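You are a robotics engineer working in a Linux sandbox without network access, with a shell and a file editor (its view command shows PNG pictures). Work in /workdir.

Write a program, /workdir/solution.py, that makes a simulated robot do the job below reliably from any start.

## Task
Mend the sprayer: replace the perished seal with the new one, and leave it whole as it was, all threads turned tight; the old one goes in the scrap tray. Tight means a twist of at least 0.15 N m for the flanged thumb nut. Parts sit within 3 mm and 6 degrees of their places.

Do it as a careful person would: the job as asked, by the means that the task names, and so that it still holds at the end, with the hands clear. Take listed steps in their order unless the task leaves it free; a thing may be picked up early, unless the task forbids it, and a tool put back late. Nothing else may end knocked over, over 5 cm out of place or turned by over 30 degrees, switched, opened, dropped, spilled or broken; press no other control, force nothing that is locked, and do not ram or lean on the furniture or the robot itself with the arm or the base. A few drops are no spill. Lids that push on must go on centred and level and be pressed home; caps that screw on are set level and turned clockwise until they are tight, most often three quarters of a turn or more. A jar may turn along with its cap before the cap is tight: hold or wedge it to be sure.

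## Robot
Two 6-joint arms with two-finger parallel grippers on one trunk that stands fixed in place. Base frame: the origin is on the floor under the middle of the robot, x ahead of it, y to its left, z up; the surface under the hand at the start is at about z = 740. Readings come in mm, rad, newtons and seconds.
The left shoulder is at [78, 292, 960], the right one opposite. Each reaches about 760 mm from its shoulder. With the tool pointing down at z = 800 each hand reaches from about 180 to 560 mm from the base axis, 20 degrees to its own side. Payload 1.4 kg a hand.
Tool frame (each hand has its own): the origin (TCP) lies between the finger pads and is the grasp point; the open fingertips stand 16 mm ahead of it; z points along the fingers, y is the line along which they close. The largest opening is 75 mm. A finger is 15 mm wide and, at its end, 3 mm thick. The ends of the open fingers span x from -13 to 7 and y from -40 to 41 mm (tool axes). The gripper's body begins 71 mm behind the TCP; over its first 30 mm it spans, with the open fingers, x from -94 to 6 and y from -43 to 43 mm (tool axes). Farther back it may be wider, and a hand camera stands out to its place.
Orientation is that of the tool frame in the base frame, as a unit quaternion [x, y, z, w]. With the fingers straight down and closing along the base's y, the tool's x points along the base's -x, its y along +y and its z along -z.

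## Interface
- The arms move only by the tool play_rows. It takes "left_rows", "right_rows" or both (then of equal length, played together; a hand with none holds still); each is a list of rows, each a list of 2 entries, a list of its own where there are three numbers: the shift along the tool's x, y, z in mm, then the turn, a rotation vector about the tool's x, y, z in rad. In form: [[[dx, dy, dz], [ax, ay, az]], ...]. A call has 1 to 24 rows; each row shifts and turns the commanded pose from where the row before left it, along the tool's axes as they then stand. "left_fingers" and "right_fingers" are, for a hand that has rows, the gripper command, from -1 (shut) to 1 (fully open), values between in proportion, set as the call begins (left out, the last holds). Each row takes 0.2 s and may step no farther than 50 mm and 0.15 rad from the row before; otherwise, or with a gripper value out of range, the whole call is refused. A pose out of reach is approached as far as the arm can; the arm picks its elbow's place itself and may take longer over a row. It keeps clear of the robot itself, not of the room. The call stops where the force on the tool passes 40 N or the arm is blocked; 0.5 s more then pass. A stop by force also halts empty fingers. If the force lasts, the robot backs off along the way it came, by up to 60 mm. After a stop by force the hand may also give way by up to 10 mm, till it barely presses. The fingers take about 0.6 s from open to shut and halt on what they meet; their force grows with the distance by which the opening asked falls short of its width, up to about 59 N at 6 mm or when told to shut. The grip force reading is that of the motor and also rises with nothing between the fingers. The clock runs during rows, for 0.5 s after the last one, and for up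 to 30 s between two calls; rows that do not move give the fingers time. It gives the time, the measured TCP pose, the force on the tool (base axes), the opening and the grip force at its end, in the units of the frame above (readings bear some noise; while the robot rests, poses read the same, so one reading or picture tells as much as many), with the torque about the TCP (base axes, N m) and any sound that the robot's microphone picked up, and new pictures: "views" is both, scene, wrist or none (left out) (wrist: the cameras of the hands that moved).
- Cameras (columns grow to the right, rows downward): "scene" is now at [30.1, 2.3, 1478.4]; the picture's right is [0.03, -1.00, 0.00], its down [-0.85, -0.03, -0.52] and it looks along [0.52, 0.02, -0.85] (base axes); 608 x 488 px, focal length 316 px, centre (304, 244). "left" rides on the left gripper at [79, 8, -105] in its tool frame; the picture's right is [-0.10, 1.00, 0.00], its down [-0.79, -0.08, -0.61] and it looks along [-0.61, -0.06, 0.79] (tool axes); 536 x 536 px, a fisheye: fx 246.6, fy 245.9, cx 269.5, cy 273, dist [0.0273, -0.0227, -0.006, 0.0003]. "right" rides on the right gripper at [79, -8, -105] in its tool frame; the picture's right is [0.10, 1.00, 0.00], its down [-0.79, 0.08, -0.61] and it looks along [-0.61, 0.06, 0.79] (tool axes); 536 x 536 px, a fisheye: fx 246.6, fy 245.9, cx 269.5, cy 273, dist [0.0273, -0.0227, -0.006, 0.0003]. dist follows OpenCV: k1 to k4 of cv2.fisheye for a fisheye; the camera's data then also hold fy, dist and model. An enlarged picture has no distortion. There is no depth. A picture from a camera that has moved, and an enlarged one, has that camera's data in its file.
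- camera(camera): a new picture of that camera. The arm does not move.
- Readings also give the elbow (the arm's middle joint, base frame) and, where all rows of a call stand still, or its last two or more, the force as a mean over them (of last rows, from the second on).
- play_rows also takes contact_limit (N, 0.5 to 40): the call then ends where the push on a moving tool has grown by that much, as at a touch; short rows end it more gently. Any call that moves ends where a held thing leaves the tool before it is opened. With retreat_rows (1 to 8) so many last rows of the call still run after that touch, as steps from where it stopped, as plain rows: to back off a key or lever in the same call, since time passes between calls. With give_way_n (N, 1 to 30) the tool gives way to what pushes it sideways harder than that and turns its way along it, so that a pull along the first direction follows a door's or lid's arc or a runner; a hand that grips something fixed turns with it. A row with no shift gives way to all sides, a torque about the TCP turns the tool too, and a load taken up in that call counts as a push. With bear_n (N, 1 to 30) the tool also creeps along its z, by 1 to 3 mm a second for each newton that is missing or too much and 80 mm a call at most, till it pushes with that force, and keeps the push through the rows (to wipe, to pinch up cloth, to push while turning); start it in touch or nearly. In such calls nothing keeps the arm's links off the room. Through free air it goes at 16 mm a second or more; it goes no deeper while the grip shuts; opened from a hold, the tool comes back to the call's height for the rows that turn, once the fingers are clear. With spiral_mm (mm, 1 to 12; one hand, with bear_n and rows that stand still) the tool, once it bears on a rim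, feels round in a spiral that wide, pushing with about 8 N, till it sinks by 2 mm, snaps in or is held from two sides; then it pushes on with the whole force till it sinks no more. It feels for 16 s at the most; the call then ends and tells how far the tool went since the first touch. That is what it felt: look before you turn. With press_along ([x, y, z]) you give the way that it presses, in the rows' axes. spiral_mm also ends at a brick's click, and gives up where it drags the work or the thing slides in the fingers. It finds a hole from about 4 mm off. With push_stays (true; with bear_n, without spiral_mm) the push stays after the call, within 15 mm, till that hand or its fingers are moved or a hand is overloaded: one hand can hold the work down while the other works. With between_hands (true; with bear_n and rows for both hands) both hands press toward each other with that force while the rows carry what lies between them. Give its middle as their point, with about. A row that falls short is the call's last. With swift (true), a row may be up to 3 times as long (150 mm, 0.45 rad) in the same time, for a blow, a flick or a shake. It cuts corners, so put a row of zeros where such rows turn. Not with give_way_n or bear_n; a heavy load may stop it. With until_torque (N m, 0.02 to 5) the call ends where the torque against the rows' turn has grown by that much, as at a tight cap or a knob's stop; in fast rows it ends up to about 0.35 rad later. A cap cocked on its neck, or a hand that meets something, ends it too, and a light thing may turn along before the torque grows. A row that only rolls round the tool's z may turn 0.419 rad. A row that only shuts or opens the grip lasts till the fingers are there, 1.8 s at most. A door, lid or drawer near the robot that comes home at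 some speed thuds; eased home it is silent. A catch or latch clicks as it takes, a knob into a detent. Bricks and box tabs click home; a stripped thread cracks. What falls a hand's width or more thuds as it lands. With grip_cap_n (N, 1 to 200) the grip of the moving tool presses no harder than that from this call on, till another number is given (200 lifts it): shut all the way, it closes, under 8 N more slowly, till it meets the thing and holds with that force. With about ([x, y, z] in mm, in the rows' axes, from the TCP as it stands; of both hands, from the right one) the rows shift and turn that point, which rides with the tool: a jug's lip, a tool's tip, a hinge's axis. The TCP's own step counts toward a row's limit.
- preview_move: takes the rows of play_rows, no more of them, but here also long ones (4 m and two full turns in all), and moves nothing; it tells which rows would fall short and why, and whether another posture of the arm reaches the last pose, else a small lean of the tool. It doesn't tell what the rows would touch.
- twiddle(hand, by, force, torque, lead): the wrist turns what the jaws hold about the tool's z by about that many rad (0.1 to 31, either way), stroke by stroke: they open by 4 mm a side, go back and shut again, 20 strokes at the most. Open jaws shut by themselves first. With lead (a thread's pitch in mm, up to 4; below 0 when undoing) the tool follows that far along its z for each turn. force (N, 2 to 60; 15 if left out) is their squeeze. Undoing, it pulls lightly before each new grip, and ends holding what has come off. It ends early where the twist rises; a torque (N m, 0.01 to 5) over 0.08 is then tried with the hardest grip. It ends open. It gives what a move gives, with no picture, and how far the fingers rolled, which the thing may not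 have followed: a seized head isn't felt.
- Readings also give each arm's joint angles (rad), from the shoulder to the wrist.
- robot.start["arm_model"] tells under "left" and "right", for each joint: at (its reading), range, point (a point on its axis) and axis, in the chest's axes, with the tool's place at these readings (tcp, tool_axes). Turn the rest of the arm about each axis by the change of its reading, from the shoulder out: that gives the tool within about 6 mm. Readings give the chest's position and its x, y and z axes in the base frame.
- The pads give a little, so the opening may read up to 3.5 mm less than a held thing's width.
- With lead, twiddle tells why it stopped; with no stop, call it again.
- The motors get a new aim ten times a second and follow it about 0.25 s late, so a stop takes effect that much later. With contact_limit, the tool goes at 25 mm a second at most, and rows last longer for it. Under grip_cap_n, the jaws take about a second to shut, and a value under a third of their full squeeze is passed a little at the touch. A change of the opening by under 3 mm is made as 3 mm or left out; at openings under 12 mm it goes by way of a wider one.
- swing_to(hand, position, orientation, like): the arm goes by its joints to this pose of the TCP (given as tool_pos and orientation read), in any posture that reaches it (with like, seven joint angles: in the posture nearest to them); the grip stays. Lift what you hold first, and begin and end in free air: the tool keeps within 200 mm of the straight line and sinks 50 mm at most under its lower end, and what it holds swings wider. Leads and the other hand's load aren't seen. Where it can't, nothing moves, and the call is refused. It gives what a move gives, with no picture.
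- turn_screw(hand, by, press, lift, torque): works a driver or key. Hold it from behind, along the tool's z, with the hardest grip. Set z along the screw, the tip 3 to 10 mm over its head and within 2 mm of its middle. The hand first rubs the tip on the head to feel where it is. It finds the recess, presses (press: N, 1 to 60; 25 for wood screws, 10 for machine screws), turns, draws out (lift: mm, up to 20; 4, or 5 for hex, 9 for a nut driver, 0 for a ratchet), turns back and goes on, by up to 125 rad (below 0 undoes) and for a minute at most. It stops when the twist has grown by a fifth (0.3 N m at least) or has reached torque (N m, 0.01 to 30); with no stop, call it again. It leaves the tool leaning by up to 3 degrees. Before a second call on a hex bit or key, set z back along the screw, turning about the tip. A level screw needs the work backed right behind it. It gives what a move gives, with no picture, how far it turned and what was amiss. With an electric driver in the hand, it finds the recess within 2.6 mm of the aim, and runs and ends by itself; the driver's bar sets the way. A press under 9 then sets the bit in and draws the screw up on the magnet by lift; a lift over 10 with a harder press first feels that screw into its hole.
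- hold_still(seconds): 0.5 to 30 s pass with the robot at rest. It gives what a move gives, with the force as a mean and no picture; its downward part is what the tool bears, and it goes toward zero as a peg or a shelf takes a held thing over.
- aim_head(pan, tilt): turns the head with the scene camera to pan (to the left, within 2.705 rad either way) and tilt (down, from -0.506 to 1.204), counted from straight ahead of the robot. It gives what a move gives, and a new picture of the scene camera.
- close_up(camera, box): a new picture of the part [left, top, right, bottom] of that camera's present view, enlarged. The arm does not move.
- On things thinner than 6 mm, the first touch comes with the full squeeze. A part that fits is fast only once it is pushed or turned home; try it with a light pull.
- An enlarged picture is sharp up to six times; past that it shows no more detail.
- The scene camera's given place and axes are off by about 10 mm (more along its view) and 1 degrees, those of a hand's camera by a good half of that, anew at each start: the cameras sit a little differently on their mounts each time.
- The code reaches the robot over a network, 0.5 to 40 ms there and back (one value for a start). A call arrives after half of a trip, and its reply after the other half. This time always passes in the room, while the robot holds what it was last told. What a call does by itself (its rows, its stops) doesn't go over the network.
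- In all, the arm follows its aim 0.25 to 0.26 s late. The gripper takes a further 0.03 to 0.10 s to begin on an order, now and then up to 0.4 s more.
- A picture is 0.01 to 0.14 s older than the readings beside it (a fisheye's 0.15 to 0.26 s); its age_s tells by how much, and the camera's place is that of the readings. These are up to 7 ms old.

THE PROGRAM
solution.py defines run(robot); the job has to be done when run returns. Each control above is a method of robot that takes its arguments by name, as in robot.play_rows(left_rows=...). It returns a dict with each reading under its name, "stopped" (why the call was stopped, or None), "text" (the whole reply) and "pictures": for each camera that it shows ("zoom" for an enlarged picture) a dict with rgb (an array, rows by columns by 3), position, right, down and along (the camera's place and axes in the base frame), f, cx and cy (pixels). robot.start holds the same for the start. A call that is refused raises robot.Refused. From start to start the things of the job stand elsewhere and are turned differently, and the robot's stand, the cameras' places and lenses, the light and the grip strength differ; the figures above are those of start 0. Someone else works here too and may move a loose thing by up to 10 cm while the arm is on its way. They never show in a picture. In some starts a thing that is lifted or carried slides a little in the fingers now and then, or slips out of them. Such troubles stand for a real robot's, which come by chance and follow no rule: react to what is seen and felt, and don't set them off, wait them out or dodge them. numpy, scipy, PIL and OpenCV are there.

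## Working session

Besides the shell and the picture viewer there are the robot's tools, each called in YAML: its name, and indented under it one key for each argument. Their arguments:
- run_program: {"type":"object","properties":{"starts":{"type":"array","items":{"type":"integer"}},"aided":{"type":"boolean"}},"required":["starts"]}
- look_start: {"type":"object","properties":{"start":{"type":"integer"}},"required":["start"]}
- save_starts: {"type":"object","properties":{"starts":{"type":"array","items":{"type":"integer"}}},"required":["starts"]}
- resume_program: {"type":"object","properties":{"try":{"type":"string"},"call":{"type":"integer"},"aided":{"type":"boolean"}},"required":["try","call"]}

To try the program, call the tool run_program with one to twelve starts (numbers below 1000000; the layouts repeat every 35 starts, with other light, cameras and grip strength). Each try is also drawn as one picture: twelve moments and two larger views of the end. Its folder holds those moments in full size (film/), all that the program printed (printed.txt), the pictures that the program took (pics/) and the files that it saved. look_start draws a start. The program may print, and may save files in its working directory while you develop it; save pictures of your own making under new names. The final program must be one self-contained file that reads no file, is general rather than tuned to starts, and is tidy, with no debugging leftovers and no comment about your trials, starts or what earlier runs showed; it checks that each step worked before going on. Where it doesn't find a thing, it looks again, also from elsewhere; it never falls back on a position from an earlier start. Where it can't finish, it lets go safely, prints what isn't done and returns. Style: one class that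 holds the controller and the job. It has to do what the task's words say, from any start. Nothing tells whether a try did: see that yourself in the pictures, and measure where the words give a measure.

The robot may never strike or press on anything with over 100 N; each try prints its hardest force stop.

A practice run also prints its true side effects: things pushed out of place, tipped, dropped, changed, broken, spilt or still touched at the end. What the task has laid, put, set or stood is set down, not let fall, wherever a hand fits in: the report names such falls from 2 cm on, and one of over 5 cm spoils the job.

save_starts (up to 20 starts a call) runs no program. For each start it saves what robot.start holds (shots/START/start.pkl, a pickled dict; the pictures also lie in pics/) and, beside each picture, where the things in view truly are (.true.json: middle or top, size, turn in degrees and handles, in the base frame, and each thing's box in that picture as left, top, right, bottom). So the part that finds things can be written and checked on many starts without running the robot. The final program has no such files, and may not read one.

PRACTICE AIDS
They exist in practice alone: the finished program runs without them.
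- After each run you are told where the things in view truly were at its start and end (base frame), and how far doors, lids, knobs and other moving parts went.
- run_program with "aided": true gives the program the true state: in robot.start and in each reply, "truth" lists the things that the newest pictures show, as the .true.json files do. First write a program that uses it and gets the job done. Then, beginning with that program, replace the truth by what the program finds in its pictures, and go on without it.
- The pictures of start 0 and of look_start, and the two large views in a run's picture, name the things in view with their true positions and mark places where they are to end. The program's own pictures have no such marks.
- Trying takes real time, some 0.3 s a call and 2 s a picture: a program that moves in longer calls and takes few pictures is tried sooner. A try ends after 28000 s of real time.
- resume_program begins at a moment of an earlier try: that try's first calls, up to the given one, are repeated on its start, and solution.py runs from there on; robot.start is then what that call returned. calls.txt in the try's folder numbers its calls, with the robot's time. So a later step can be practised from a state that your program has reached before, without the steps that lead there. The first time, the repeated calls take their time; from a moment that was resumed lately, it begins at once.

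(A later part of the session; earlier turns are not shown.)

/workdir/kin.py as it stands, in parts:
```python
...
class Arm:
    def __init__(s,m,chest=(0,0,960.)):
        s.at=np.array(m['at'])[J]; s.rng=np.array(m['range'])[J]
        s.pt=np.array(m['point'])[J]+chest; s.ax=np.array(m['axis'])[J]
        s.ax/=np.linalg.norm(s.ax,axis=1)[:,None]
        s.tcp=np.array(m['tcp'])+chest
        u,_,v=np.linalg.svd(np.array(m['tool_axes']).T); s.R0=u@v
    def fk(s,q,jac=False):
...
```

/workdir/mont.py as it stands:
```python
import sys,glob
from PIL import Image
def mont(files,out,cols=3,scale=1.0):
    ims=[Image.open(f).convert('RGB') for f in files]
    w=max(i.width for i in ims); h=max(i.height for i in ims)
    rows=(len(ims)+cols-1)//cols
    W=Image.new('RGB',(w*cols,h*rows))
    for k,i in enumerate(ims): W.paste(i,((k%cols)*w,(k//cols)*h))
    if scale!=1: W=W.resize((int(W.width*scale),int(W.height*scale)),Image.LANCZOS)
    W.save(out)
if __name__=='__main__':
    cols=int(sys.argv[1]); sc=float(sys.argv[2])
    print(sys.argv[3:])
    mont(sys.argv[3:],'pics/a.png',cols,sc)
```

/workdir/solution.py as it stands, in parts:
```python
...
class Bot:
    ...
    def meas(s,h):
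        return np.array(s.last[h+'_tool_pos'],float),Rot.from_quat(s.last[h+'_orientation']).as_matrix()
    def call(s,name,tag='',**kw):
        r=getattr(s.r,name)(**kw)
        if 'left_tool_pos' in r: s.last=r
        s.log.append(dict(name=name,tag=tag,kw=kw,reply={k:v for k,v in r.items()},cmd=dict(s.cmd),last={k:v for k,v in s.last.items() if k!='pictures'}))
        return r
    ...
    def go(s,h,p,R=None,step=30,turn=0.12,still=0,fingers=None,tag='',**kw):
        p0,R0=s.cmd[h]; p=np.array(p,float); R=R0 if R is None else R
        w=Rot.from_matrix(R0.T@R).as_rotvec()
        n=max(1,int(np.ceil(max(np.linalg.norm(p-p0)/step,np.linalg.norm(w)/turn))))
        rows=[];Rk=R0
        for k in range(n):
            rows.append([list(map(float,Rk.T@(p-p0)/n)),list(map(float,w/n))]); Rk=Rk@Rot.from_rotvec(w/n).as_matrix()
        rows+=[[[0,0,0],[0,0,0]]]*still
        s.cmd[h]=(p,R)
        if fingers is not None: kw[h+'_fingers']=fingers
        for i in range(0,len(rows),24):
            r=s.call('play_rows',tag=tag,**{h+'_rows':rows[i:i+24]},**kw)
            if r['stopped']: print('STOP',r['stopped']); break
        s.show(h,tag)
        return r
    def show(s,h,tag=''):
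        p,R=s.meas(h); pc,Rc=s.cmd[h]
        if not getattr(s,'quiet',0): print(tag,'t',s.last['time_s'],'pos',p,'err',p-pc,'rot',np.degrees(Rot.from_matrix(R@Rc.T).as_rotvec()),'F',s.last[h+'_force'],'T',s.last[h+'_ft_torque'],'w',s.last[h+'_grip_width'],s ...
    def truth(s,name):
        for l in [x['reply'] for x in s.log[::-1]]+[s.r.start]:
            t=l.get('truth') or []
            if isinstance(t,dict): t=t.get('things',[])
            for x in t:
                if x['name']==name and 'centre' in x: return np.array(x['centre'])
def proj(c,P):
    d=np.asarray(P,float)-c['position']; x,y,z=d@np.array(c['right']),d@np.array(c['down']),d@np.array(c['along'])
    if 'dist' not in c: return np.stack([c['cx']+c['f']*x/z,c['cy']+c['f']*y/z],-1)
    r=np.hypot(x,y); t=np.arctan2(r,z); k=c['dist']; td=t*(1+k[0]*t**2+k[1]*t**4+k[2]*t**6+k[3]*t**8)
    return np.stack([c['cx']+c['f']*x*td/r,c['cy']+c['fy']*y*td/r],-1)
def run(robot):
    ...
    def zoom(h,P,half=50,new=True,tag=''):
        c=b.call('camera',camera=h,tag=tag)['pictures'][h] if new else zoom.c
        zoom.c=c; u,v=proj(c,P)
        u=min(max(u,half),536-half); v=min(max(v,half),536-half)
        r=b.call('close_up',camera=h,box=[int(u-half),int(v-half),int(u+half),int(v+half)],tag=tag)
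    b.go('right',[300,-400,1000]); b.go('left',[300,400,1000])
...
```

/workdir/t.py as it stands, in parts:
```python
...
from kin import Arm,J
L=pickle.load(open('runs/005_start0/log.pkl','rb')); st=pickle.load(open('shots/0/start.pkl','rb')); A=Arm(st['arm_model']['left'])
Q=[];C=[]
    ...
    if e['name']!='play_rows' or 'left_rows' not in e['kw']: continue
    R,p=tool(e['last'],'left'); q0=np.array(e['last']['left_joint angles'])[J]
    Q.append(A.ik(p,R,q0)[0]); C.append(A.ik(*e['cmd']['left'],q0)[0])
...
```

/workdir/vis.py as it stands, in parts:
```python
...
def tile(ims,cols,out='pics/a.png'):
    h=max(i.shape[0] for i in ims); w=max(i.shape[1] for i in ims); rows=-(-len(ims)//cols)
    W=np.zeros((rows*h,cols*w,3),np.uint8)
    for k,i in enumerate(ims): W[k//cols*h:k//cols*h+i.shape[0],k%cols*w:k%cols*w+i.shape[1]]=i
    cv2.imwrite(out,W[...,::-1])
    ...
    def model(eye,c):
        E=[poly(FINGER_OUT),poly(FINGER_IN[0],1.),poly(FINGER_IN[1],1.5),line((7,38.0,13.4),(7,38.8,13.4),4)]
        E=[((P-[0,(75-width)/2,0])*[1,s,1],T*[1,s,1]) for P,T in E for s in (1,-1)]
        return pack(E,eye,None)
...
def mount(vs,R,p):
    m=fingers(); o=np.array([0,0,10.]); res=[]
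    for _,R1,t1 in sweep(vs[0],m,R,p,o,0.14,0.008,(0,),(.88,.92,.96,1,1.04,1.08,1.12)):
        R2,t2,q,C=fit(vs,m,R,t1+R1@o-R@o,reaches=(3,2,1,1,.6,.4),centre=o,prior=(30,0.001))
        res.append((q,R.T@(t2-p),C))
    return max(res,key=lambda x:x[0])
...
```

View /workdir/pics/a.png

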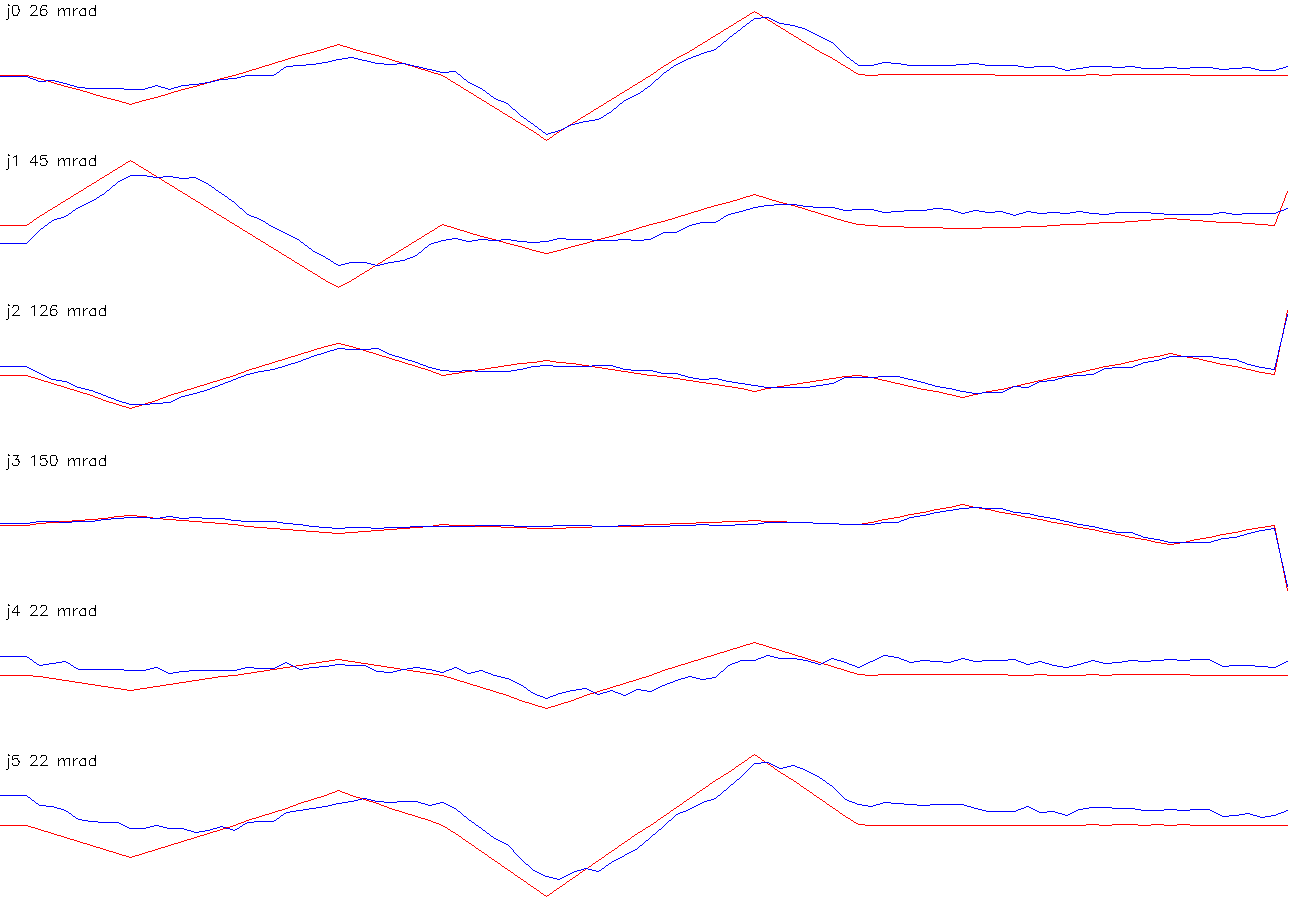

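```bash
cd /workdir; df -h . | tail -1; mkdir -p src; cat > src/a_head.py <<'E'
"""Mend the sprayer: strip the valve, scrap the perished seal, rebuild it on the new one.

Lengths are in mm and poses are 4 x 4 matrices. The bench frame has its origin on the
table under the valve's stem, z up and -y along the valve's handle.
"""
import cv2
import numpy as np
from scipy.optimize import least_squares
from scipy.spatial.transform import Rotation

UP = np.array([0.0, 0.0, 1.0])
HANDS = ("left", "right")
JOINTS = [0, 1, 3, 4, 5, 6]
TABLE_Z = 740.0
STEM_TOP = 139.0

E
cat > src/b_core.py <<'E'

class Unfinished(Exception):
    """A step could not be done."""


class SprayerJob:
    """The controller of both arms, their cameras and the job."""

    def __init__(self, robot):
        self.robot = robot
        self.now = robot.start
        chest = self.pose(np.array(self.now["chest axes"]).T, self.now["chest position"])
        self.arm = {hand: self.arm_model(self.now["arm_model"][hand], chest) for hand in HANDS}
        self.base = {hand: self.pose(at=(0, 0, -TABLE_Z)) for hand in HANDS}
        self.offsets = {hand: np.zeros(6) for hand in HANDS}
        self.mount = {hand: np.zeros(3) for hand in HANDS}
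        self.trim = {hand: np.eye(4) for hand in HANDS}
        self.sightings = {hand: [] for hand in HANDS}
        self.aim = {hand: self.joints(hand) for hand in HANDS}
        play = np.array([4, 10, 10, 7, 5, 5]) * 1e-3
        self.play = {hand: np.array([-play, play]) for hand in HANDS}
        self.room = np.eye(4)
        self.stack = ["old seal", "strainer", "face", "ring", "nut"]
        self.lying = {}
        self.held = {hand: None for hand in HANDS}

    # ------------------------------------------------------------------ geometry

    @staticmethod
    def pose(turn=None, at=(0, 0, 0)):
        """A pose from a rotation (matrix or rotation vector) and a position."""
        pose = np.eye(4)
        if turn is not None:
            turn = np.asarray(turn, float)
            pose[:3, :3] = turn if turn.ndim == 2 else cv2.Rodrigues(turn)[0]
        pose[:3, 3] = at
        return pose

    @staticmethod
    def inverse(pose):
        return np.linalg.inv(pose)

    @staticmethod
    def apply(pose, points):
        return np.asarray(points, float) @ pose[:3, :3].T + pose[:3, 3]

    @staticmethod
    def unit(vectors):
        return vectors / np.maximum(np.linalg.norm(vectors, axis=-1, keepdims=True), 1e-9)

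    @staticmethod
    def gap(goal, pose):
        """The shift and the turn that lead from pose to goal, as six numbers."""
        turn = Rotation.from_matrix(goal[:3, :3] @ pose[:3, :3].T).as_rotvec()
        return np.r_[goal[:3, 3] - pose[:3, 3], turn]

    def nudged(self, pose, shift=(0, 0, 0), turn=(0, 0, 0), about=None):
        """The pose turned about a point (its own origin by default) and shifted."""
        about = pose[:3, 3] if about is None else np.asarray(about, float)
        return self.pose(turn, about + shift) @ self.pose(at=-about) @ pose

    def stance(self, at, heading, lean):
        """A tool pose with the fingers down and leaning toward the heading, away from the camera."""
        turn = Rotation.from_euler("ZY", [heading, -lean]).as_matrix()
        return self.pose(turn @ np.diag([-1.0, 1.0, -1.0]), at)

    # ------------------------------------------------------------------ kinematics

    def arm_model(self, model, chest):
        left, _, right = np.linalg.svd(np.array(model["tool_axes"]).T)
        return dict(
            at=np.array(model["at"])[JOINTS],
            range=np.array(model["range"])[JOINTS],
            points=self.apply(chest, np.array(model["point"])[JOINTS]),
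            axes=self.unit(np.array(model["axis"])[JOINTS] @ chest[:3, :3].T),
            tool=chest @ self.pose(left @ right, model["tcp"]))

    def forward(self, hand, angles):
        """The tool's pose in the robot's frame and its Jacobian."""
        arm, pose, axes, points = self.arm[hand], np.eye(4), [], []
        for axis, point, angle in zip(arm["axes"], arm["points"], angles - arm["at"]):
            axes.append(pose[:3, :3] @ axis)
            points.append(self.apply(pose, point))
            joint = self.pose(axis * angle)
            joint[:3, 3] = point - joint[:3, :3] @ point
            pose = pose @ joint
        pose = pose @ arm["tool"]
        return pose, np.hstack([np.cross(axes, pose[:3, 3] - points), axes]).T

    def solve(self, hand, goal, angles):
        """Joint readings that bring the tool to a bench pose, and by how much they miss it."""
        goal = self.inverse(self.base[hand]) @ self.inverse(self.trim[hand]) @ goal
        low, high = self.arm[hand]["range"].T
        low = np.maximum(low + 0.04, [-9, -9, 0.4, -9, -9, -9])
        weight = np.array([1, 1, 1, 200, 200, 200])
        for _ in range(40):
            pose, jacobian = self.forward(hand, angles + self.offsets[hand])
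            miss = self.gap(goal, pose) * weight
            if np.linalg.norm(miss) < 0.02:
                break
            jacobian = jacobian * weight[:, None]
            step = np.linalg.solve(jacobian.T @ jacobian + 9 * np.eye(6), jacobian.T @ miss)
            angles = np.clip(angles + step * min(1, 0.3 / np.abs(step).max()), low, high - 0.04)
        return angles, np.linalg.norm(miss)

    def read_pose(self, hand):
        turn = Rotation.from_quat(self.now[hand + "_orientation"]).as_matrix()
        return self.pose(turn, self.now[hand + "_tool_pos"])

    def joints(self, hand):
        """The joint readings, sharpened with the finer reading of the tool's pose."""
        angles = np.array(self.now[hand + "_joint angles"])[JOINTS]
        pose, jacobian = self.forward(hand, angles)
        noise = np.diag([0.1] * 3 + [1e-3] * 3) ** 2 / 8e-4 ** 2
        miss = self.gap(self.read_pose(hand), pose)
        return angles + jacobian.T @ np.linalg.solve(jacobian @ jacobian.T + noise, miss)

    def tool(self, hand):
        """Where the tool truly is in the bench frame, as far as is known."""
        return self.trim[hand] @ self.base[hand] @ self.forward(hand, self.joints(hand) + self.offsets[hand])[0]

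    def heading(self, hand, at):
        """The direction from the shoulder to a point."""
        away = np.asarray(at) - self.apply(self.base[hand], self.arm[hand]["points"][0])
        return np.arctan2(away[1], away[0])

    def reaches(self, hand, goal):
        angles, miss = self.solve(hand, goal, self.arm[hand]["at"])
        return miss < 0.5 and angles[2] > 0.65

    def learn(self, hand, seen):
        """Take in a tool pose seen by the camera: refit the joints' offsets and the robot's stand."""
        self.sightings[hand].append((self.joints(hand), seen))
        kept = []
        for angles, pose in reversed(self.sightings[hand]):
            if all(np.abs(angles - other).max() > 0.08 for other, _ in kept):
                kept.append((angles, pose))
        self.sightings[hand] = kept[::-1]

        def base(x):
            return self.pose(x[9] * UP, x[6:9]) @ self.room

        def misses(x):
            rows = [x / np.array([0.03, 0.03, 0.03, 0.05, 0.05, 0.05, 15, 15, 2, 0.04])]
            for angles, pose in kept:
                miss = self.gap(pose, base(x) @ self.forward(hand, angles + x[:6])[0])
                rows.append(miss / np.array([0.8] * 3 + [0.006] * 3))
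            return np.concatenate(rows)

        x = least_squares(misses, np.zeros(10), x_scale=[0.01] * 6 + [4] * 3 + [0.01], max_nfev=6).x
        self.offsets[hand], self.base[hand], self.trim[hand] = x[:6], base(x), np.eye(4)
        self.trim[hand] = self.pose(at=seen[:3, 3] - self.tool(hand)[:3, 3])

    # ------------------------------------------------------------------ motion

    def call(self, name, **arguments):
        reply = getattr(self.robot, name)(**arguments)
        if "left_tool_pos" in reply:
            self.now = reply
        return reply

    def play_rows(self, hand, rows, **options):
        for first in range(0, len(rows), 24):
            reply = self.call("play_rows", **{hand + "_rows": rows[first:first + 24]}, **options)
            if reply["stopped"]:
                self.aim[hand] = self.joints(hand)
                return False
        return True

    def follow(self, hand, path, free=True):
        """Lead the tool through bench poses, one a row, pulling each joint across its play."""
        angles = start = self.joints(hand)
        lag, anchor, way = self.aim[hand] - angles, angles.copy(), np.zeros(6, int)
        last, rows = self.forward(hand, self.aim[hand])[0], []
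        for goal in path:
            angles, miss = self.solve(hand, goal, angles)
            if miss > 15:
                raise Unfinished(f"a place is out of the {hand} arm's reach")
            moves = np.abs(angles - anchor) > 7e-4
            way[moves] = np.sign(angles - anchor)[moves]
            anchor[moves] = angles[moves]
            lag = np.where(way > 0, self.play[hand][1], np.where(way < 0, self.play[hand][0], lag))
            aim = self.forward(hand, angles + lag)[0]
            whole = self.gap(aim, last)
            parts = int(np.ceil(max(np.linalg.norm(whole[:3]) / 48, np.linalg.norm(whole[3:]) / 0.145, 1)))
            for _ in range(parts):
                axes = last[:3, :3].T
                rows.append([(axes @ whole[:3] / parts).tolist(), (axes @ whole[3:] / parts).tolist()])
                last = self.nudged(last, whole[:3] / parts, whole[3:] / parts)
        self.aim[hand] = angles + lag
        if not self.play_rows(hand, rows):
            return False
        if free:
            reached = self.joints(hand)
            stuck = np.abs(reached - start) < 7e-4
            lag = np.clip(self.aim[hand] - reached + 1e-3 * way * stuck, -0.06, 0.06)
            for side, sign in enumerate((-1, 1)):
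                self.play[hand][side, way == sign] = lag[way == sign]
        return True

    def move(self, hand, goal, speed=30.0, free=True):
        """Go straight to a pose at up to speed mm a row, easing in and out."""
        start = self.tool(hand)
        way = self.gap(goal, start)
        length = max(np.linalg.norm(way[:3]), np.linalg.norm(way[3:]) * 280)
        count = int(np.ceil(1.5 * length / speed + min(2, length / 4)))
        shares = (1 - np.cos(np.pi * np.arange(1, count + 1) / count)) / 2
        return self.follow(hand, [self.nudged(start, s * way[:3], s * way[3:]) for s in shares], free)

    def settle(self, hand, goal, within=0.6, speed=20.0, tries=8):
        """Go to a pose in free air and creep up on it until the readings agree."""
        for _ in range(tries):
            miss = self.gap(goal, self.tool(hand))
            if np.linalg.norm(miss[:3]) < within and np.linalg.norm(miss[3:]) < 0.015 * max(1, within):
                return True
            if not self.move(hand, goal, speed):
                return False
        return np.linalg.norm(self.gap(goal, self.tool(hand))[:3]) < 2 * within

    def fingers(self, hand, opening, force=None):
        """Set the opening, or shut with a force; gives the opening that results."""
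        options = {hand + "_fingers": float(np.clip(opening / 37.5 - 1, -1, 1))}
        if force:
            options["grip_cap_n"] = force
        self.play_rows(hand, [[[0, 0, 0], [0, 0, 0]]] * (8 if force else 3), **options)
        return self.now[hand + "_grip_width"]

    # ------------------------------------------------------------------ pictures

    def view(self, picture, hand=None):
        """A picture with its camera's pose in the bench frame."""
        left, _, right = np.linalg.svd(np.array([picture[k] for k in ("right", "down", "along")]).T)
        camera = self.pose(left @ right, picture["position"])
        if hand:
            on_tool = self.pose(at=-self.mount[hand]) @ self.inverse(self.read_pose(hand)) @ camera
            camera = self.tool(hand) @ on_tool
        else:
            camera = self.room @ camera
        image = cv2.GaussianBlur(picture["rgb"].astype(np.float32), (0, 0), 0.8)
        return dict(pose=camera, eye=camera[:3, 3], image=image, dist=picture.get("dist"),
                    f=np.array([picture["f"], picture.get("fy", picture["f"])]),
                    centre=np.array([picture["cx"], picture["cy"]]))

    def look(self, camera):
        picture = self.call("camera", camera=camera)["pictures"][camera]
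        return self.view(picture, camera if camera in HANDS else None)

    def zoom(self, camera, whole, at, radius):
        """An enlarged picture of a ball round a point, which the whole view shows."""
        height, width = whole["image"].shape[:2]
        half = np.clip(whole["f"][0] * radius / np.linalg.norm(at - whole["eye"]), 40, 130)
        half = half * np.array([width / height, 1])
        middle = np.clip(self.project(whole, at), half, np.array([width, height]) - half)
        box = [int(v) for v in (*(middle - half), *(middle + half))]
        picture = self.call("close_up", camera=camera, box=box)["pictures"]["zoom"]
        return self.view(picture, camera if camera in HANDS else None)

    @staticmethod
    def project(view, points):
        local = (points - view["eye"]) @ view["pose"][:3, :3]
        if view["dist"] is None:
            return view["centre"] + view["f"] * local[..., :2] / np.maximum(local[..., 2:], 1e-3)
        radius = np.maximum(np.linalg.norm(local[..., :2], axis=-1, keepdims=True), 1e-9)
        angle = np.arctan2(radius, local[..., 2:])
        bent = angle * np.polyval([*view["dist"][::-1], 1], angle * angle)
        return view["centre"] + view["f"] * local[..., :2] * bent / radius

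    @staticmethod
    def sample(image, pixels):
        """The image's values at pixel positions (rows by columns by 2)."""
        pixels = (pixels - 0.5).astype(np.float32)
        return cv2.remap(image, pixels[..., 0], pixels[..., 1], cv2.INTER_LINEAR, borderMode=cv2.BORDER_REPLICATE)

    @staticmethod
    def shows(view, pixels):
        inside = ((pixels > 4) & (pixels < np.array(view["image"].shape[1::-1]) - 4)).all(-1)
        if view["dist"] is not None:
            inside &= np.linalg.norm(pixels - view["centre"], axis=-1) < 255
        return inside

    # ------------------------------------------------------------------ fitting shapes to edges

    def edge_offsets(self, view, pixels, normals, reach):
        """How far along each normal the best edge lies, in pixels, and how strong it is."""
        steps = np.arange(-reach - 1.5, reach + 1.6, 0.5)
        values = self.sample(view["image"], pixels[:, None] + steps[:, None] * normals[:, None])
        light = (values[:, 2:] + values[:, :-2]).mean(-1) / 2
        slope = np.sqrt(((values[:, 2:] - values[:, :-2]) ** 2).mean(-1) * 140 / (light + 20))
        before, middle, after, steps = slope[:, :-2], slope[:, 1:-1], slope[:, 2:], steps[2:-2]
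        merit = middle * (middle >= before) * (middle > after) * np.exp(-0.5 * (steps / (0.8 * reach)) ** 2)
        best = np.arange(len(pixels)), merit.argmax(1)
        bend = np.minimum(before[best] - 2 * middle[best] + after[best], -1e-6)
        found = merit[best] > 0
        return found * (steps[best[1]] + 0.25 * (before[best] - after[best]) / bend), found * middle[best]

    def match(self, view, shape, pose, reach):
        """Pair the shape's visible edge points with the picture's edges within reach mm."""
        points, tangents = shape(self.apply(self.inverse(pose), view["eye"]))
        points, tangents = self.apply(pose, points), tangents @ pose[:3, :3].T
        pixels = self.project(view, points)
        keep = self.shows(view, pixels)
        if view.get("masked"):
            keep &= ~view["masked"](points)
        if keep.sum() < 3:
            return None
        points, pixels = points[keep], pixels[keep]
        along = self.unit(self.project(view, points + 0.2 * tangents[keep]) - pixels)
        normals = along[:, ::-1] * [-1, 1]
        reach = max(1.5, reach * view["f"][0] / np.linalg.norm(points.mean(0) - view["eye"]))
        offsets, strength = self.edge_offsets(view, pixels, normals, reach)
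        slopes = np.stack([((self.project(view, points + 0.1 * axis) - pixels) * normals).sum(1) * 10
                           for axis in np.eye(3)], 1)
        return points, slopes, offsets, np.clip((strength - 1.5) / 5, 0, 1), np.full(len(points), reach / 3)

    def fit(self, views, shape, pose, reaches, middle=(0, 0, 0), doubt=(30, 30, 30, 0.2, 0.2, 0.2), prior=None):
        """Refine a shape's pose on the edges; gives the pose and the share of edge points that agree."""
        prior = pose if prior is None else prior
        stiffness, centre = np.diag(1 / np.square(doubt, dtype=float)), self.pose(at=middle)
        for reach in reaches:
            pairs = [pair for pair in (self.match(view, shape, pose, reach) for view in views) if pair]
            if not pairs:
                return pose, 0.0
            points, slopes, offsets, trust, spread = map(np.concatenate, zip(*pairs))
            pivot = self.apply(pose, middle)
            jacobian = np.hstack([slopes, np.cross(points - pivot, slopes)])
            pull, step = stiffness @ self.gap(prior @ centre, pose @ centre), np.zeros(6)
            for _ in range(6):
                weight = trust / (1 + ((offsets - jacobian @ step) / spread) ** 2) ** 2 / (2 * spread) ** 2
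                step = np.linalg.solve(stiffness + jacobian.T @ (jacobian * weight[:, None]),
                                       pull + jacobian.T @ (weight * offsets))
            pose = self.nudged(pose, step[:3], step[3:], pivot)
        return pose, float(np.mean((np.abs(offsets - jacobian @ step) < 2 * spread) * (trust > 0.2)))

    @staticmethod
    def edge_field(view, blur):
        """The direction of the edges at each pixel (as a doubled angle), whatever their contrast."""
        image = np.sqrt(view["image"] + 10)
        gx, gy = cv2.Sobel(image, cv2.CV_32F, 1, 0) / 8, cv2.Sobel(image, cv2.CV_32F, 0, 1) / 8
        xx, xy, yy = (gx * gx).mean(2), (gx * gy).mean(2), (gy * gy).mean(2)
        return cv2.GaussianBlur(np.dstack([xx - yy, 2 * xy]) / (xx + yy + 0.04)[..., None], (0, 0), blur)

    def agreement(self, view, field, points, tangents):
        """For each row of edge points, how well the picture's edges run along them."""
        pixels = self.project(view, points)
        u, v = np.moveaxis(self.unit(self.project(view, points + 0.5 * tangents) - pixels), -1, 0)
        edges = self.sample(field, pixels)
        return ((edges[..., 0] * (v * v - u * u) - edges[..., 1] * 2 * u * v) * self.shows(view, pixels)).mean(1)

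    def sweep(self, view, shape, poses, middle, span, step, keep=4):
        """Swing each pose about the camera by up to span rad; gives the poses that suit the edges best."""
        field, eye, found = self.edge_field(view, max(1.0, 0.6 * step * view["f"][0])), view["eye"], []
        grid = np.arange(-span, span + 1e-9, step)
        for pose in poses:
            points, tangents = shape(self.apply(self.inverse(pose), eye))
            sight = self.unit(self.apply(pose, middle) - eye)
            across = self.unit(np.cross(sight, view["pose"][:3, 1]))
            turns = (grid[:, None, None] * across + grid[:, None] * np.cross(sight, across)).reshape(-1, 3)
            swings = Rotation.from_rotvec(turns).as_matrix().transpose(0, 2, 1)
            merit = self.agreement(view, field, (self.apply(pose, points) - eye) @ swings + eye,
                                   tangents @ pose[:3, :3].T @ swings)
            found.append((merit.max(), self.nudged(pose, turn=turns[merit.argmax()], about=eye)))
        return [pose for _, pose in sorted(found, key=lambda item: -item[0])[:keep]]

    # ------------------------------------------------------------------ shapes

    @staticmethod
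    def circle(radius, z, centre=(0, 0)):
        angles = np.linspace(0, 2 * np.pi, int(12 + 2.5 * radius), endpoint=False)
        cos, sin = np.cos(angles), np.sin(angles)
        return (np.stack([centre[0] + radius * cos, centre[1] + radius * sin, z + 0 * cos], 1),
                np.stack([-sin, cos, 0 * cos], 1))

    def line(self, start, end, spacing):
        start, way = np.asarray(start, float), np.subtract(end, start)
        count = max(1, int(np.linalg.norm(way) / spacing))
        return start + ((np.arange(count) + 0.5) / count)[:, None] * way, np.tile(self.unit(way), (count, 1))

    def rod(self, start, end, radius, eye, spacing):
        """The two outlines of a cylinder."""
        axis = self.unit(np.subtract(end, start))
        toward = eye - start - axis * (axis @ (eye - start))
        cos = min(1.0, radius / np.linalg.norm(toward))
        toward = self.unit(toward)
        sides = [radius * (cos * toward + s * np.sqrt(1 - cos * cos) * np.cross(axis, toward)) for s in (-1, 1)]
        return [self.line(start + side, end + side, spacing) for side in sides]

    def visible(self, edges, eye, tubes=(), boxes=()):
        """Those edge points that no tube about z (radii, heights) and no box hides from the eye."""
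        points, tangents = (np.vstack(column) for column in zip(*edges))
        steps = np.r_[np.arange(0.7, 12, 0.7), np.arange(12, 40, 1.5), np.arange(40, 170, 3.0)]
        rays = points[:, None] + steps[:, None] * self.unit(eye - points)[:, None]
        radius, z = np.hypot(rays[..., 0], rays[..., 1]), rays[..., 2]
        hidden = np.zeros(radius.shape, bool)
        for inner, outer, bottom, top in tubes:
            hidden |= (radius > inner + 0.4) & (radius < outer - 0.4) & (z > bottom + 0.4) & (z < top - 0.4)
        for low, high in boxes:
            hidden |= ((rays > low) & (rays < high)).all(-1)
        keep = ~hidden.any(1)
        return points[keep], tangents[keep]

    def finger_shape(self, eye):
        """The outline of the fully open fingertips in the tool's frame."""
        edges = [self.line(np.multiply(start, (1, side, 1)), np.multiply(end, (1, side, 1)), spacing)
                 for outline, spacing in FINGER_OUTLINE for start, end in zip(outline, outline[1:])
                 for side in (-1, 1)]
        return self.visible(edges, eye)

    def part_edges(self, name, eye, z=0.0):
        part = PARTS[name]
        edges = [self.circle(radius, z + height) for radius, height in part["circles"]]
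        for radius, bottom, top in part["walls"]:
            edges += self.rod(np.array([0, 0, z + bottom]), np.array([0, 0, z + top]), radius, eye, 2.0)
        return edges, [(inner, outer, z + bottom, z + top) for inner, outer, bottom, top in part["tubes"]]

    def part_shape(self, name, blocked=()):
        """The shape of a part that stands on z = 0, partly hidden by further tubes."""
        def shape(eye):
            edges, tubes = self.part_edges(name, eye)
            return self.visible(edges, eye, [*tubes, *blocked])
        return shape

    def stand_shape(self, eye):
        """The shape of the stand with the parts that are on it now."""
        edges, tubes = self.part_edges("valve", eye)
        for axis, (half, other) in enumerate((PLATE, PLATE[::-1])):
            for side in (-1, 1):
                out, along = side * np.eye(3)[axis], (other - 5) * np.eye(3)[1 - axis]
                middle = out * (half - 0.2) + UP * (4.2 if eye @ out > half else 11.7)
                edges.append(self.line(middle - along, middle + along, 5.0))
        edges += [self.circle(5.15, 15.4, (x, y)) for x in (-42.25, 42.25) for y in (-72.25, 72.25)]
        for name in self.stack:
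            more, solid = self.part_edges(name, eye, PARTS[name]["seat"])
            edges, tubes = edges + more, tubes + solid
        handle = self.rod(np.array([0, -65, 39.8]), np.array([0, -122, 30.6]), 12.7, eye, 5.0)
        block = ((-22, -25, 0), (22, 25, 45))
        pieces = (self.visible(edges, eye, tubes, [block, ((-12, -127, 20), (12, -14, 55))]),
                  self.visible(handle, eye, tubes, [block]))
        return tuple(np.vstack(column) for column in zip(*pieces))

    # ------------------------------------------------------------------ finding the stand

    def top_view(self, view, x, y, z):
        """The picture as seen from straight above, on the grid x by y at height z, and what of it is shown."""
        points = np.stack([*np.meshgrid(x, y, indexing="ij"), np.full((len(x), len(y)), float(z))], -1)
        pixels = self.project(view, points)
        return self.sample(view["image"], pixels), self.shows(view, pixels)

    def find_stand(self):
        """Find the stand with the head's camera and make it the origin of the bench frame."""
        self.room = self.base["left"]
        whole = self.look("scene")
        x, y = np.arange(150, 800, 4.0), np.arange(-500, 500, 4.0)
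        light = np.log(self.top_view(whole, x, y, 10)[0].mean(2) + 15)
        u, v = np.meshgrid(*[np.arange(-132, 133, 4.0)] * 2, indexing="ij")
        spots = []
        for yaw in np.arange(0, np.pi, np.pi / 18):
            a, b = u * np.cos(yaw) + v * np.sin(yaw), v * np.cos(yaw) - u * np.sin(yaw)
            within = np.abs(a) < PLATE[0], np.abs(b) < PLATE[1]
            zones = [within[0] & within[1]]
            zones += [within[1] & (np.abs(s * a - PLATE[0] - 14) < 8) for s in (-1, 1)]
            zones += [within[0] & (np.abs(s * b - PLATE[1] - 14) < 8) for s in (-1, 1)]
            means = [cv2.filter2D(light, -1, zone / zone.sum()) for zone in zones]
            merit = np.min(means[1:], 0) + np.mean(means[1:], 0) - 2 * means[0]
            i, j = np.unravel_index(merit.argmax(), merit.shape)
            spots.append((merit[i, j], np.array([x[i], y[j], 0]), yaw))
        _, at, yaw = max(spots, key=lambda spot: spot[0])
        near, middle = self.zoom("scene", whole, at + 50 * UP, 170), 50 * UP
        guesses = [self.pose((yaw + half + turn) * UP, at) for half in (0, np.pi) for turn in (-0.2, -0.1, 0, 0.1, 0.2)]
        stand, share = max((self.fit([near], self.stand_shape, guess, (6, 4, 3, 2, 1.5), middle,
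                                     (30, 30, 10, 0.02, 0.02, 0.2))
                            for guess in self.sweep(near, self.stand_shape, guesses, middle, 0.04, 0.004)),
                           key=lambda fit: fit[1])
        if share < 0.55:
            return False
        sight = self.apply(stand, middle) - near["eye"]
        foot = near["eye"] + sight * (middle[2] - near["eye"][2]) / sight[2] - middle
        self.room = self.inverse(self.pose(np.arctan2(stand[1, 0], stand[0, 0]) * UP, foot)) @ self.room
        self.base = {hand: self.room for hand in HANDS}
        return True

    def find_fingers(self, hand):
        """See where the open fingertips are, which tells how the hand's camera sits on its mount."""
        tool, middle, whole = self.tool(hand), 10 * UP, self.look(hand)
        tips = self.apply(tool, middle)
        guesses = [self.nudged(tool, (tips - whole["eye"]) * k) for k in np.arange(-0.12, 0.13, 0.04)]
        views, doubt = [whole, self.zoom(hand, whole, tips, 56)], (30, 30, 30, 0.001, 0.001, 0.001)
        seen, share = max((self.fit(views, self.finger_shape,
                                    self.nudged(tool, self.apply(guess, middle) - tips),
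                                    (3, 2, 1, 1, 0.6, 0.4), middle, doubt)
                           for guess in self.sweep(whole, self.finger_shape, guesses, middle, 0.14, 0.008)),
                          key=lambda fit: fit[1])
        if share < 0.75:
            return False
        self.mount[hand] = self.mount[hand] + (self.apply(seen, middle) - tips) @ tool[:3, :3]
        return True

    def sight_stand(self, hand, views, wide=False):
        """Fit the stand in a hand's views, and correct the arm's model and the views by it."""
        middle, guesses, reaches = 70 * UP, [np.eye(4)], (3, 2, 1.2, 0.8, 0.6)
        if wide:
            sight = middle - views[0]["eye"]
            guesses = [self.nudged(np.eye(4), sight * depth, self.unit(sight) * roll + UP * yaw, middle)
                       for depth in (-0.08, 0, 0.08) for roll in (-0.08, 0, 0.08) for yaw in (-0.08, 0, 0.08)]
            guesses = [self.fit(views[:1], self.stand_shape, guess, (6, 5, 4, 3, 2), middle)[0]
                       for guess in self.sweep(views[0], self.stand_shape, guesses, middle, 0.22, 0.016, 6)]
        stand, share = max((self.fit(views, self.stand_shape, guess, reaches, middle) for guess in guesses),
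                           key=lambda fit: fit[1])
        if share < 0.72:
            return not wide and self.sight_stand(hand, views, wide=True)
        self.learn(hand, self.inverse(stand) @ self.tool(hand))
        for view in views:
            view["pose"] = self.inverse(stand) @ view["pose"]
            view["eye"] = view["pose"][:3, 3]
        return True
E
cat > src/a_parts.py <<'E'
PLATE = (55.0, 85.1)
FINGER_OUTLINE = (
    ([(7, 39.0, 12.6), (7, 39.73, 10.22), (7, 40.84, 4.12), (7, 42.37, -4.32), (7, 43.81, -11.98)], 2.0),
    ([(7, 38.0, 13.4), (7, 38.8, 13.4)], 0.2),
    ([(3.6, 37.5, 16.2), (-4.5, 37.5, 16.25)], 1.0),
    ([(-6.6, 37.5, 15.5), (-12.55, 37.5, 9.12), (-18.87, 37.5, 2.11), (-22.9, 37.5, -3.66)], 1.5),
)
PARTS = {
    "valve": dict(seat=0, circles=[], walls=[], tubes=[(-1, 25, 62, 82), (-1, 15, 45, 63), (-1, 5, 82, 139)]),
    "old seal": dict(seat=82, circles=[], walls=[], tubes=[(6, 22.5, 0, 10)]),
    "new seal": dict(seat=82, circles=[(22.5, 10), (22.5, 0), (6, 10)], walls=[], tubes=[(6, 22.5, 0, 10)]),
    "strainer": dict(seat=92, circles=[], walls=[], tubes=[(6, 24.5, 0, 12)]),
    "face": dict(seat=104, circles=[], walls=[], tubes=[(6, 26.5, 0, 10), (6, 20, 9, 20)]),
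    "ring": dict(seat=114, circles=[(29, 9.1), (29, 0)], walls=[], tubes=[(21, 29, 0, 9.1)]),
    "nut": dict(seat=124, circles=[(23.6, 2.4), (14, 19.4), (4.17, 19.3)], walls=[], tubes=[(4.2, 23.6, 0, 2.4), (4.2, 14, 1.5, 19.4)]),
}

E
cat > src/dev.py <<'E'

import pickle, time, sys, traceback, os
np.set_printoptions(precision=2, suppress=True, linewidth=200)
LOG = open('dbg.txt', 'w') if __name__ != 'offline' else sys.stdout
def P(*a): print(*a, file=LOG, flush=True)
class Dev(SprayerJob):
    n = 0
    def call(self, name, **kw):
        r = super().call(name, **kw); self.n += 1
        if r.get('stopped'): P('  STOPPED', self.n, name, r['stopped'])
        extra = [l for l in r['text'].split('\n') if 'sound' in l or 'microphone' in l or 'heard' in l]
        if extra: P('  SOUND', self.n, extra)
        if r.get('truth'): self.truth = {t['name']: t for t in r['truth'] if 'centre' in t} | {k: v for k, v in getattr(self, 'truth', {}).items() if k not in [t['name'] for t in r['truth']]}
        return r
    def st(self, h, tag=''):
        T = self.tool(h)
        P(f'[{self.n} t{self.now["time_s"]}]', tag, h[0], T[:3, 3], 'lag', np.round((self.aim[h] - self.joints(h)) * 1e3), 'F', self.now[h + '_force'], 'T', self.now[h + '_ft_torque'], 'w', self.now[h + '_grip_width'], self.now[h + '_grasp_force'])
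    def keep(self, tag, **kw):
        def slim(v):
            if isinstance(v, dict) and 'image' in v: return {k: (x.astype(np.float16) if k == 'image' else x) for k, x in v.items() if not callable(x)}
            if isinstance(v, list): return [slim(x) for x in v]
            return v
        os.makedirs('k', exist_ok=True)
        pickle.dump({k: slim(v) for k, v in kw.items()} | dict(stack=list(self.stack), tag=tag), open(f'k/{self.n:04d}_{tag}.pkl', 'wb'))
    def state(self, fn='state.pkl'):
        pickle.dump({k: v for k, v in self.__dict__.items() if k not in ('robot', 'now')}, open(fn, 'wb')); P('state', fn, 'at call', self.n)
    def load(self, fn):
        self.__dict__.update(pickle.load(open(fn, 'rb')))
E
cat > e4.py <<'E'
def prep(j):
    for h,s in (('left',1),('right',-1)): j.move(h,j.stance((290,s*400,260),0,0))
    P('stand',j.find_stand(),j.inverse(j.room)[:3,3],j.inverse(j.room)[:2,0])
    h='left'; az=j.heading(h,[0,0,0]); d=np.array([np.cos(az),np.sin(az),0])
    j.move(h,j.stance(-110*d+240*UP,az,0.1)); P('fingers',j.find_fingers(h),j.mount[h])
    for k,(back,z,da,lean) in enumerate([(60,225,0,.25),(20,200,.5,.35),(20,200,-.5,.35),(0,185,0,.4)]):
        j.move(h,j.stance(-back*d+z*UP,az+da,lean)); w=j.look(h); vs=[w,j.zoom(h,w,120*UP,45)]; a=j.tool(h)
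        P('sight',j.sight_stand(h,vs,k==0),j.gap(j.tool(h),a)*[1,1,1,57,57,57],np.degrees(j.offsets[h]))
    return h,az,d
def run(robot):
    j=Dev(robot); h,az,d=prep(j); j.state()
    rng=np.random.default_rng(0)
    for k in range(8):
        g=j.stance(185*UP+rng.normal(size=3)*(8 if k%2==0 else 2),az,0.4); n=j.n; E=[]
        for i in range(6):
            j.move(h,g,20); E.append(np.linalg.norm(j.gap(g,j.tool(h))[:3]))
        P(np.array(E),np.round(j.play[h]*1e3).ravel())
    j.settle(h,j.stance(185*UP,az,0.0)); w=j.look(h); a=j.tool(h); j.sight_stand(h,[w,j.zoom(h,w,120*UP,45)]); P(j.gap(j.tool(h),a))
    j.fingers(h,44)
    j.settle(h,j.stance(160*UP,az,0.0),speed=10); j.st(h,'hover')
    j.settle(h,j.stance(147*UP,az,0.0),speed=10); j.st(h,'at nut'); w=j.look(h); j.zoom(h,w,130*UP,45)
    j.state('state2.pkl')
    r=j.call('twiddle',hand=h,by=-12.0,force=15,lead=-2.0); P(r['text'][-900:]); j.st(h); w=j.look(h); j.zoom(h,w,130*UP,45); P(j.truth['flanged thumb nut'])
    r=j.call('twiddle',hand=h,by=-25.0,force=15,lead=-2.0); P([l for l in r['text'].split('\n') if not l.startswith(('left_','right_','chest'))]); j.st(h); w=j.look(h); j.zoom(h,w,130*UP,45); P(j.truth['flanged thumb nut'])
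E
cat > b.sh <<'E'
#!/bin/bash
cd /workdir; cat src/a_head.py src/a_parts.py src/b_core.py $(ls src/c_*.py 2>/dev/null) src/dev.py $1 > solution.py; python3 -m py_compile solution.py
E
chmod +x b.sh; ./b.sh e4.py
```

```text
/dev/vda        252G  1.7G   80G   2% /
```

run_program:
  starts: [14]
  aided: true

```text
start 14: the program ran to its end; ended at 116 s after 89 calls; force stops 0; side effects: sh bumper is still touched; sh nut is still touched; picture: runs/008_start14/film.png
truly, at the start (base frame, mm): new seal middle [362.0, 316.0, 753.0], turned -51.0 degrees; gauze strainer middle [365.0, 111.0, 838.0], turned -90.0 degrees; spray face middle [365.0, 111.0, 854.0], turned -90.0 degrees; bumper ring middle [365.0, 111.0, 859.0], turned -90.0 degrees; flanged thumb nut middle [365.0, 111.0, 874.0], turned -90.0 degrees; perished seal middle [365.0, 111.0, 827.0], turned -90.0 degrees; scrap tray top [370.0, -119.0, 744.0], turned 98.0 degrees; scrap tray middle [370.0, -119.0, 755.0], turned -82.0 degrees; yellow spares board middle [364.0, 380.0, 744.0], turned -93.0 degrees; green water glass middle [402.0, -584.0, 784.0], turned 90.0 degrees; red coffee beaker middle [500.0, -584.0, 782.0], turned 90.0 degrees; spray valve stand middle [365.0, 90.0, 809.0], turned -90.0 degrees; amber water glass middle [598.0, -584.0, 781.0], turned 90.0 degrees; red coffee beaker middle [402.0, -664.0, 782.0], turned 90.0 degrees; white drip tray middle [500.0, -664.0, 746.0], turned -90.0 degrees; wash jet middle [452.0, 600.0, 763.0], turned 90.0 degrees
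truly, at the end (base frame, mm): new seal middle [362.0, 316.0, 753.0], turned -51.0 degrees; gauze strainer middle [365.0, 111.0, 838.0], turned -90.0 degrees; spray face middle [364.0, 111.0, 854.0], turned -94.0 degrees; bumper ring middle [363.0, 111.0, 859.0], turned -93.0 degrees; flanged thumb nut middle [365.0, 111.0, 875.0], turned 17.0 degrees; perished seal middle [365.0, 111.0, 827.0], turned -90.0 degrees; scrap tray top [370.0, -119.0, 744.0], turned 98.0 degrees; spray valve stand middle [365.0, 90.0, 809.0], turned -90.0 degrees; scrap tray middle [370.0, -119.0, 755.0], turned -82.0 degrees; leaflet middle [659.0, 42.0, 873.0], turned -81.0 degrees; green water glass middle [402.0, -584.0, 784.0], turned 90.0 degrees; yellow spares board middle [364.0, 380.0, 744.0], turned -93.0 degrees; red coffee beaker middle [500.0, -584.0, 782.0], turned 90.0 degrees; red coffee beaker middle [402.0, -664.0, 782.0], turned 90.0 degrees; amber water glass middle [598.0, -584.0, 781.0], turned 90.0 degrees; white drip tray middle [500.0, -664.0, 746.0], turned -90.0 degrees
```

```bash
cd /workdir; d=$(ls -d runs/* | tail -1); cat $d/dbg.txt; python3 mont.py 3 0.8 $(ls $d/pics/*zoom.png | tail -3)
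```

```text
stand True [361.18 113.44 740.  ] [1.   0.02]
fingers False [0. 0. 0.]
sight True [-15.35  -3.05   8.85  -1.31  -2.34  -0.29] [ 0.55 -1.38 -0.38 -0.93  0.18 -0.01]
sight True [-2.81 -1.39 -2.19  0.2   0.38 -0.36] [ 0.81 -0.28 -1.19 -0.74  0.25  0.34]
sight True [ 4.98  6.65  0.3  -0.39 -0.85  0.22] [-0.1   0.77 -2.34 -1.13 -0.44 -2.19]
sight True [-1.88 -2.31 -0.4  -0.02  0.01  0.06] [-0.2   0.86 -2.32 -1.22 -0.55 -2.38]
state state.pkl at call 19
[1.17 0.84 1.92 0.27 1.04 0.62] [ -4. -11.   2.  -5.  -4.  -5.  -1.   5.  10.  -1.   2.  -1.]
[1.29 1.9  1.   1.3  0.68 1.94] [ -4. -11.   1.  -6.  -1.  -5.  -1.   3.   8.  -6.   2.   2.]
[1.79 1.   1.1  2.19 1.69 0.65] [ -3. -15.  -0. -10.  -3.  -2.  -2.   8.  12.  -5.   2.  -0.]
[2.22 0.53 0.6  0.74 2.09 1.65] [ -3. -14.  -5.  -6.  -6.  -2.   0.   5.  10.  -1.   6.   7.]
[0.95 1.29 1.5  1.32 0.83 0.76] [-3. -9. -9. -7. -0. -3.  3.  9.  9.  1.  1.  2.]
[0.9  1.3  1.46 1.34 0.98 1.32] [-4. -9. -5. -4. -0. -6.  2.  8.  7.  0.  1.  4.]
[1.62 0.89 1.61 0.49 2.72 0.56] [ -1. -14.  -2.  -2.  -5.  -2.  -2.   7.   4.  -8.   7.   5.]
[3.74 3.32 1.92 0.92 0.8  1.99] [ -1. -12.  -1.  -9.  -1.  -5.   2.   5.  11.   1.   7.   7.]
[ 3.82 -3.4   3.12  0.   -0.    0.  ]
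[73 t78.3] hover l [ -0.12  -0.34 159.66] lag [ -4. -13.  11.  -9.  -4.  -0.] F [0.3, -0.4, 0.1] T [0.0, 0.0, 0.03] w 44.0 0.1
[81 t86.0] at nut l [  0.36   0.05 149.38] lag [ -2.  53.  37. -43.  24.   6.] F [0.8, 0.1, 12.5] T [-0.26, 0.16, 0.0] w 44.0 0.1
state state2.pkl at call 83
  STOPPED 84 twiddle the grip shut on nothing
time_s: 114.4
left_tool_pos: [369.3, 116.9, 880.5]
left_orientation: [0.828, 0.558, -0.004, -0.053]
left_force: [0.8, -0.2, -0.2]
left_mean force: [0.94, -0.68, 0.37]
left_ft_torque: [-0.06, -0.06, 0.0]
left_grip_width: 50.0
left_grasp_force: 11.7
left_joint angles: [0.663, 0.522, 0.0, 1.576, 1.147, 1.595, -1.292]
left_elbow: [179.1, 206.8, 1189.0]
right_tool_pos: [289.5, -400.9, 1000.2]
right_orientation: [0.001, 1.0, 0.0, -0.003]
right_force: [-0.1, 0.6, -0.9]
right_mean force: [0.24, 0.17, -0.67]
right_ft_torque: [0.01, 0.0, -0.03]
right_grip_width: 75.0
right_grasp_force: 0.0
right_joint angles: [-0.353, 0.082, 0.0, 1.663, 1.405, 1.574, -0.351]
right_elbow: [99.1, -313.8, 1222.8]
chest position: [-0.1, 0.1, 960.1]
chest axes: [[1.0, 0.0, 0.0], [0.0, 1.0, 0.0], [0.0, 0.0, 1.0]]
head pan, tilt: [0.155, 1.115]
fingers rolled: -1.745
strokes: 2
stopped: the grip shut on nothing
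[84 t114.4]  l [ -3.55  -2.6  146.51] lag [-132.  144. -124.  -29.    3. 1282.] F [0.8, -0.2, -0.2] T [-0.06, -0.06, 0.0] w 50.0 11.7
{'name': 'flanged thumb nut', 'centre': [365.0, 111.0, 875.0], 'size': [47.0, 47.0, 20.0], 'yaw': 12.0, 'tilt': 0, 'foot_top_z': [865.0, 885.0]}
  STOPPED 87 twiddle the jaws are shut, and hold nothing
['time_s: 116.4', 'head pan, tilt: [0.155, 1.115]', 'fingers rolled: 0.0', 'strokes: 0', 'stopped: the jaws are shut, and hold nothing']
[87 t116.4]  l [ -3.45  -3.61 146.62] lag [-134.  144. -123.  -27.    4. 1276.] F [0.5, -1.7, 1.9] T [-0.01, -0.04, 0.01] w 49.5 13.4
{'name': 'flanged thumb nut', 'centre': [365.0, 111.0, 875.0], 'size': [47.0, 47.0, 20.0], 'yaw': 17.0, 'tilt': 0, 'foot_top_z': [865.0, 885.0]}
['runs/008_start14/pics/097_zoom.png', 'runs/008_start14/pics/101_zoom.png', 'runs/008_start14/pics/104_zoom.png']
```

View /workdir/pics/a.png

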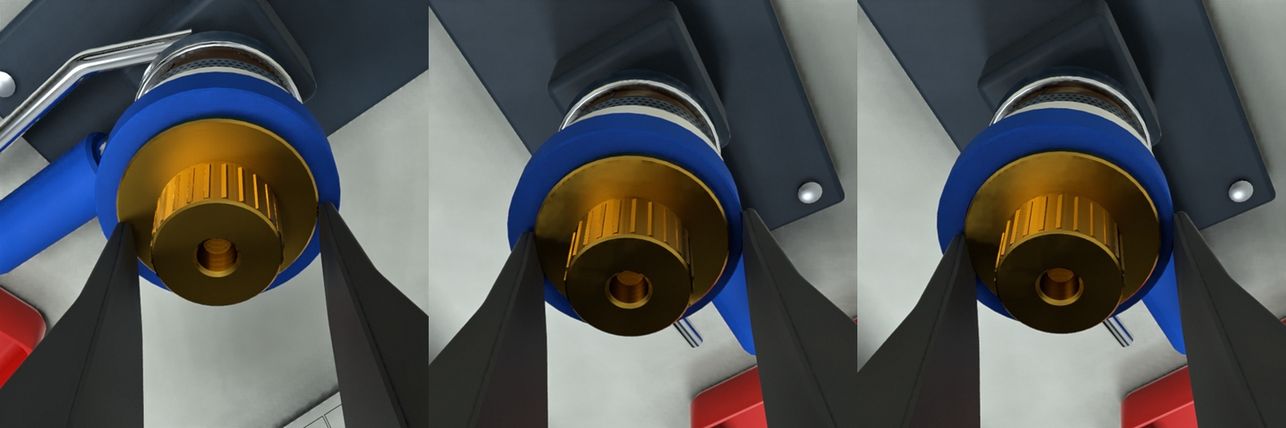

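```bash
cd /workdir; d=runs/008_start14; ls $d/pics | grep png | head -12; python3 mont.py 2 1 $(ls $d/pics/*left.png | sed -n 2p) $(ls $d/pics/*zoom.png | sed -n 2p)
```

```text
000_left.png
000_right.png
000_scene.png
004_scene.png
005_zoom.png
007_left.png
008_zoom.png
011_left.png
012_zoom.png
015_left.png
016_zoom.png
019_left.png
['runs/008_start14/pics/007_left.png', 'runs/008_start14/pics/008_zoom.png']
```

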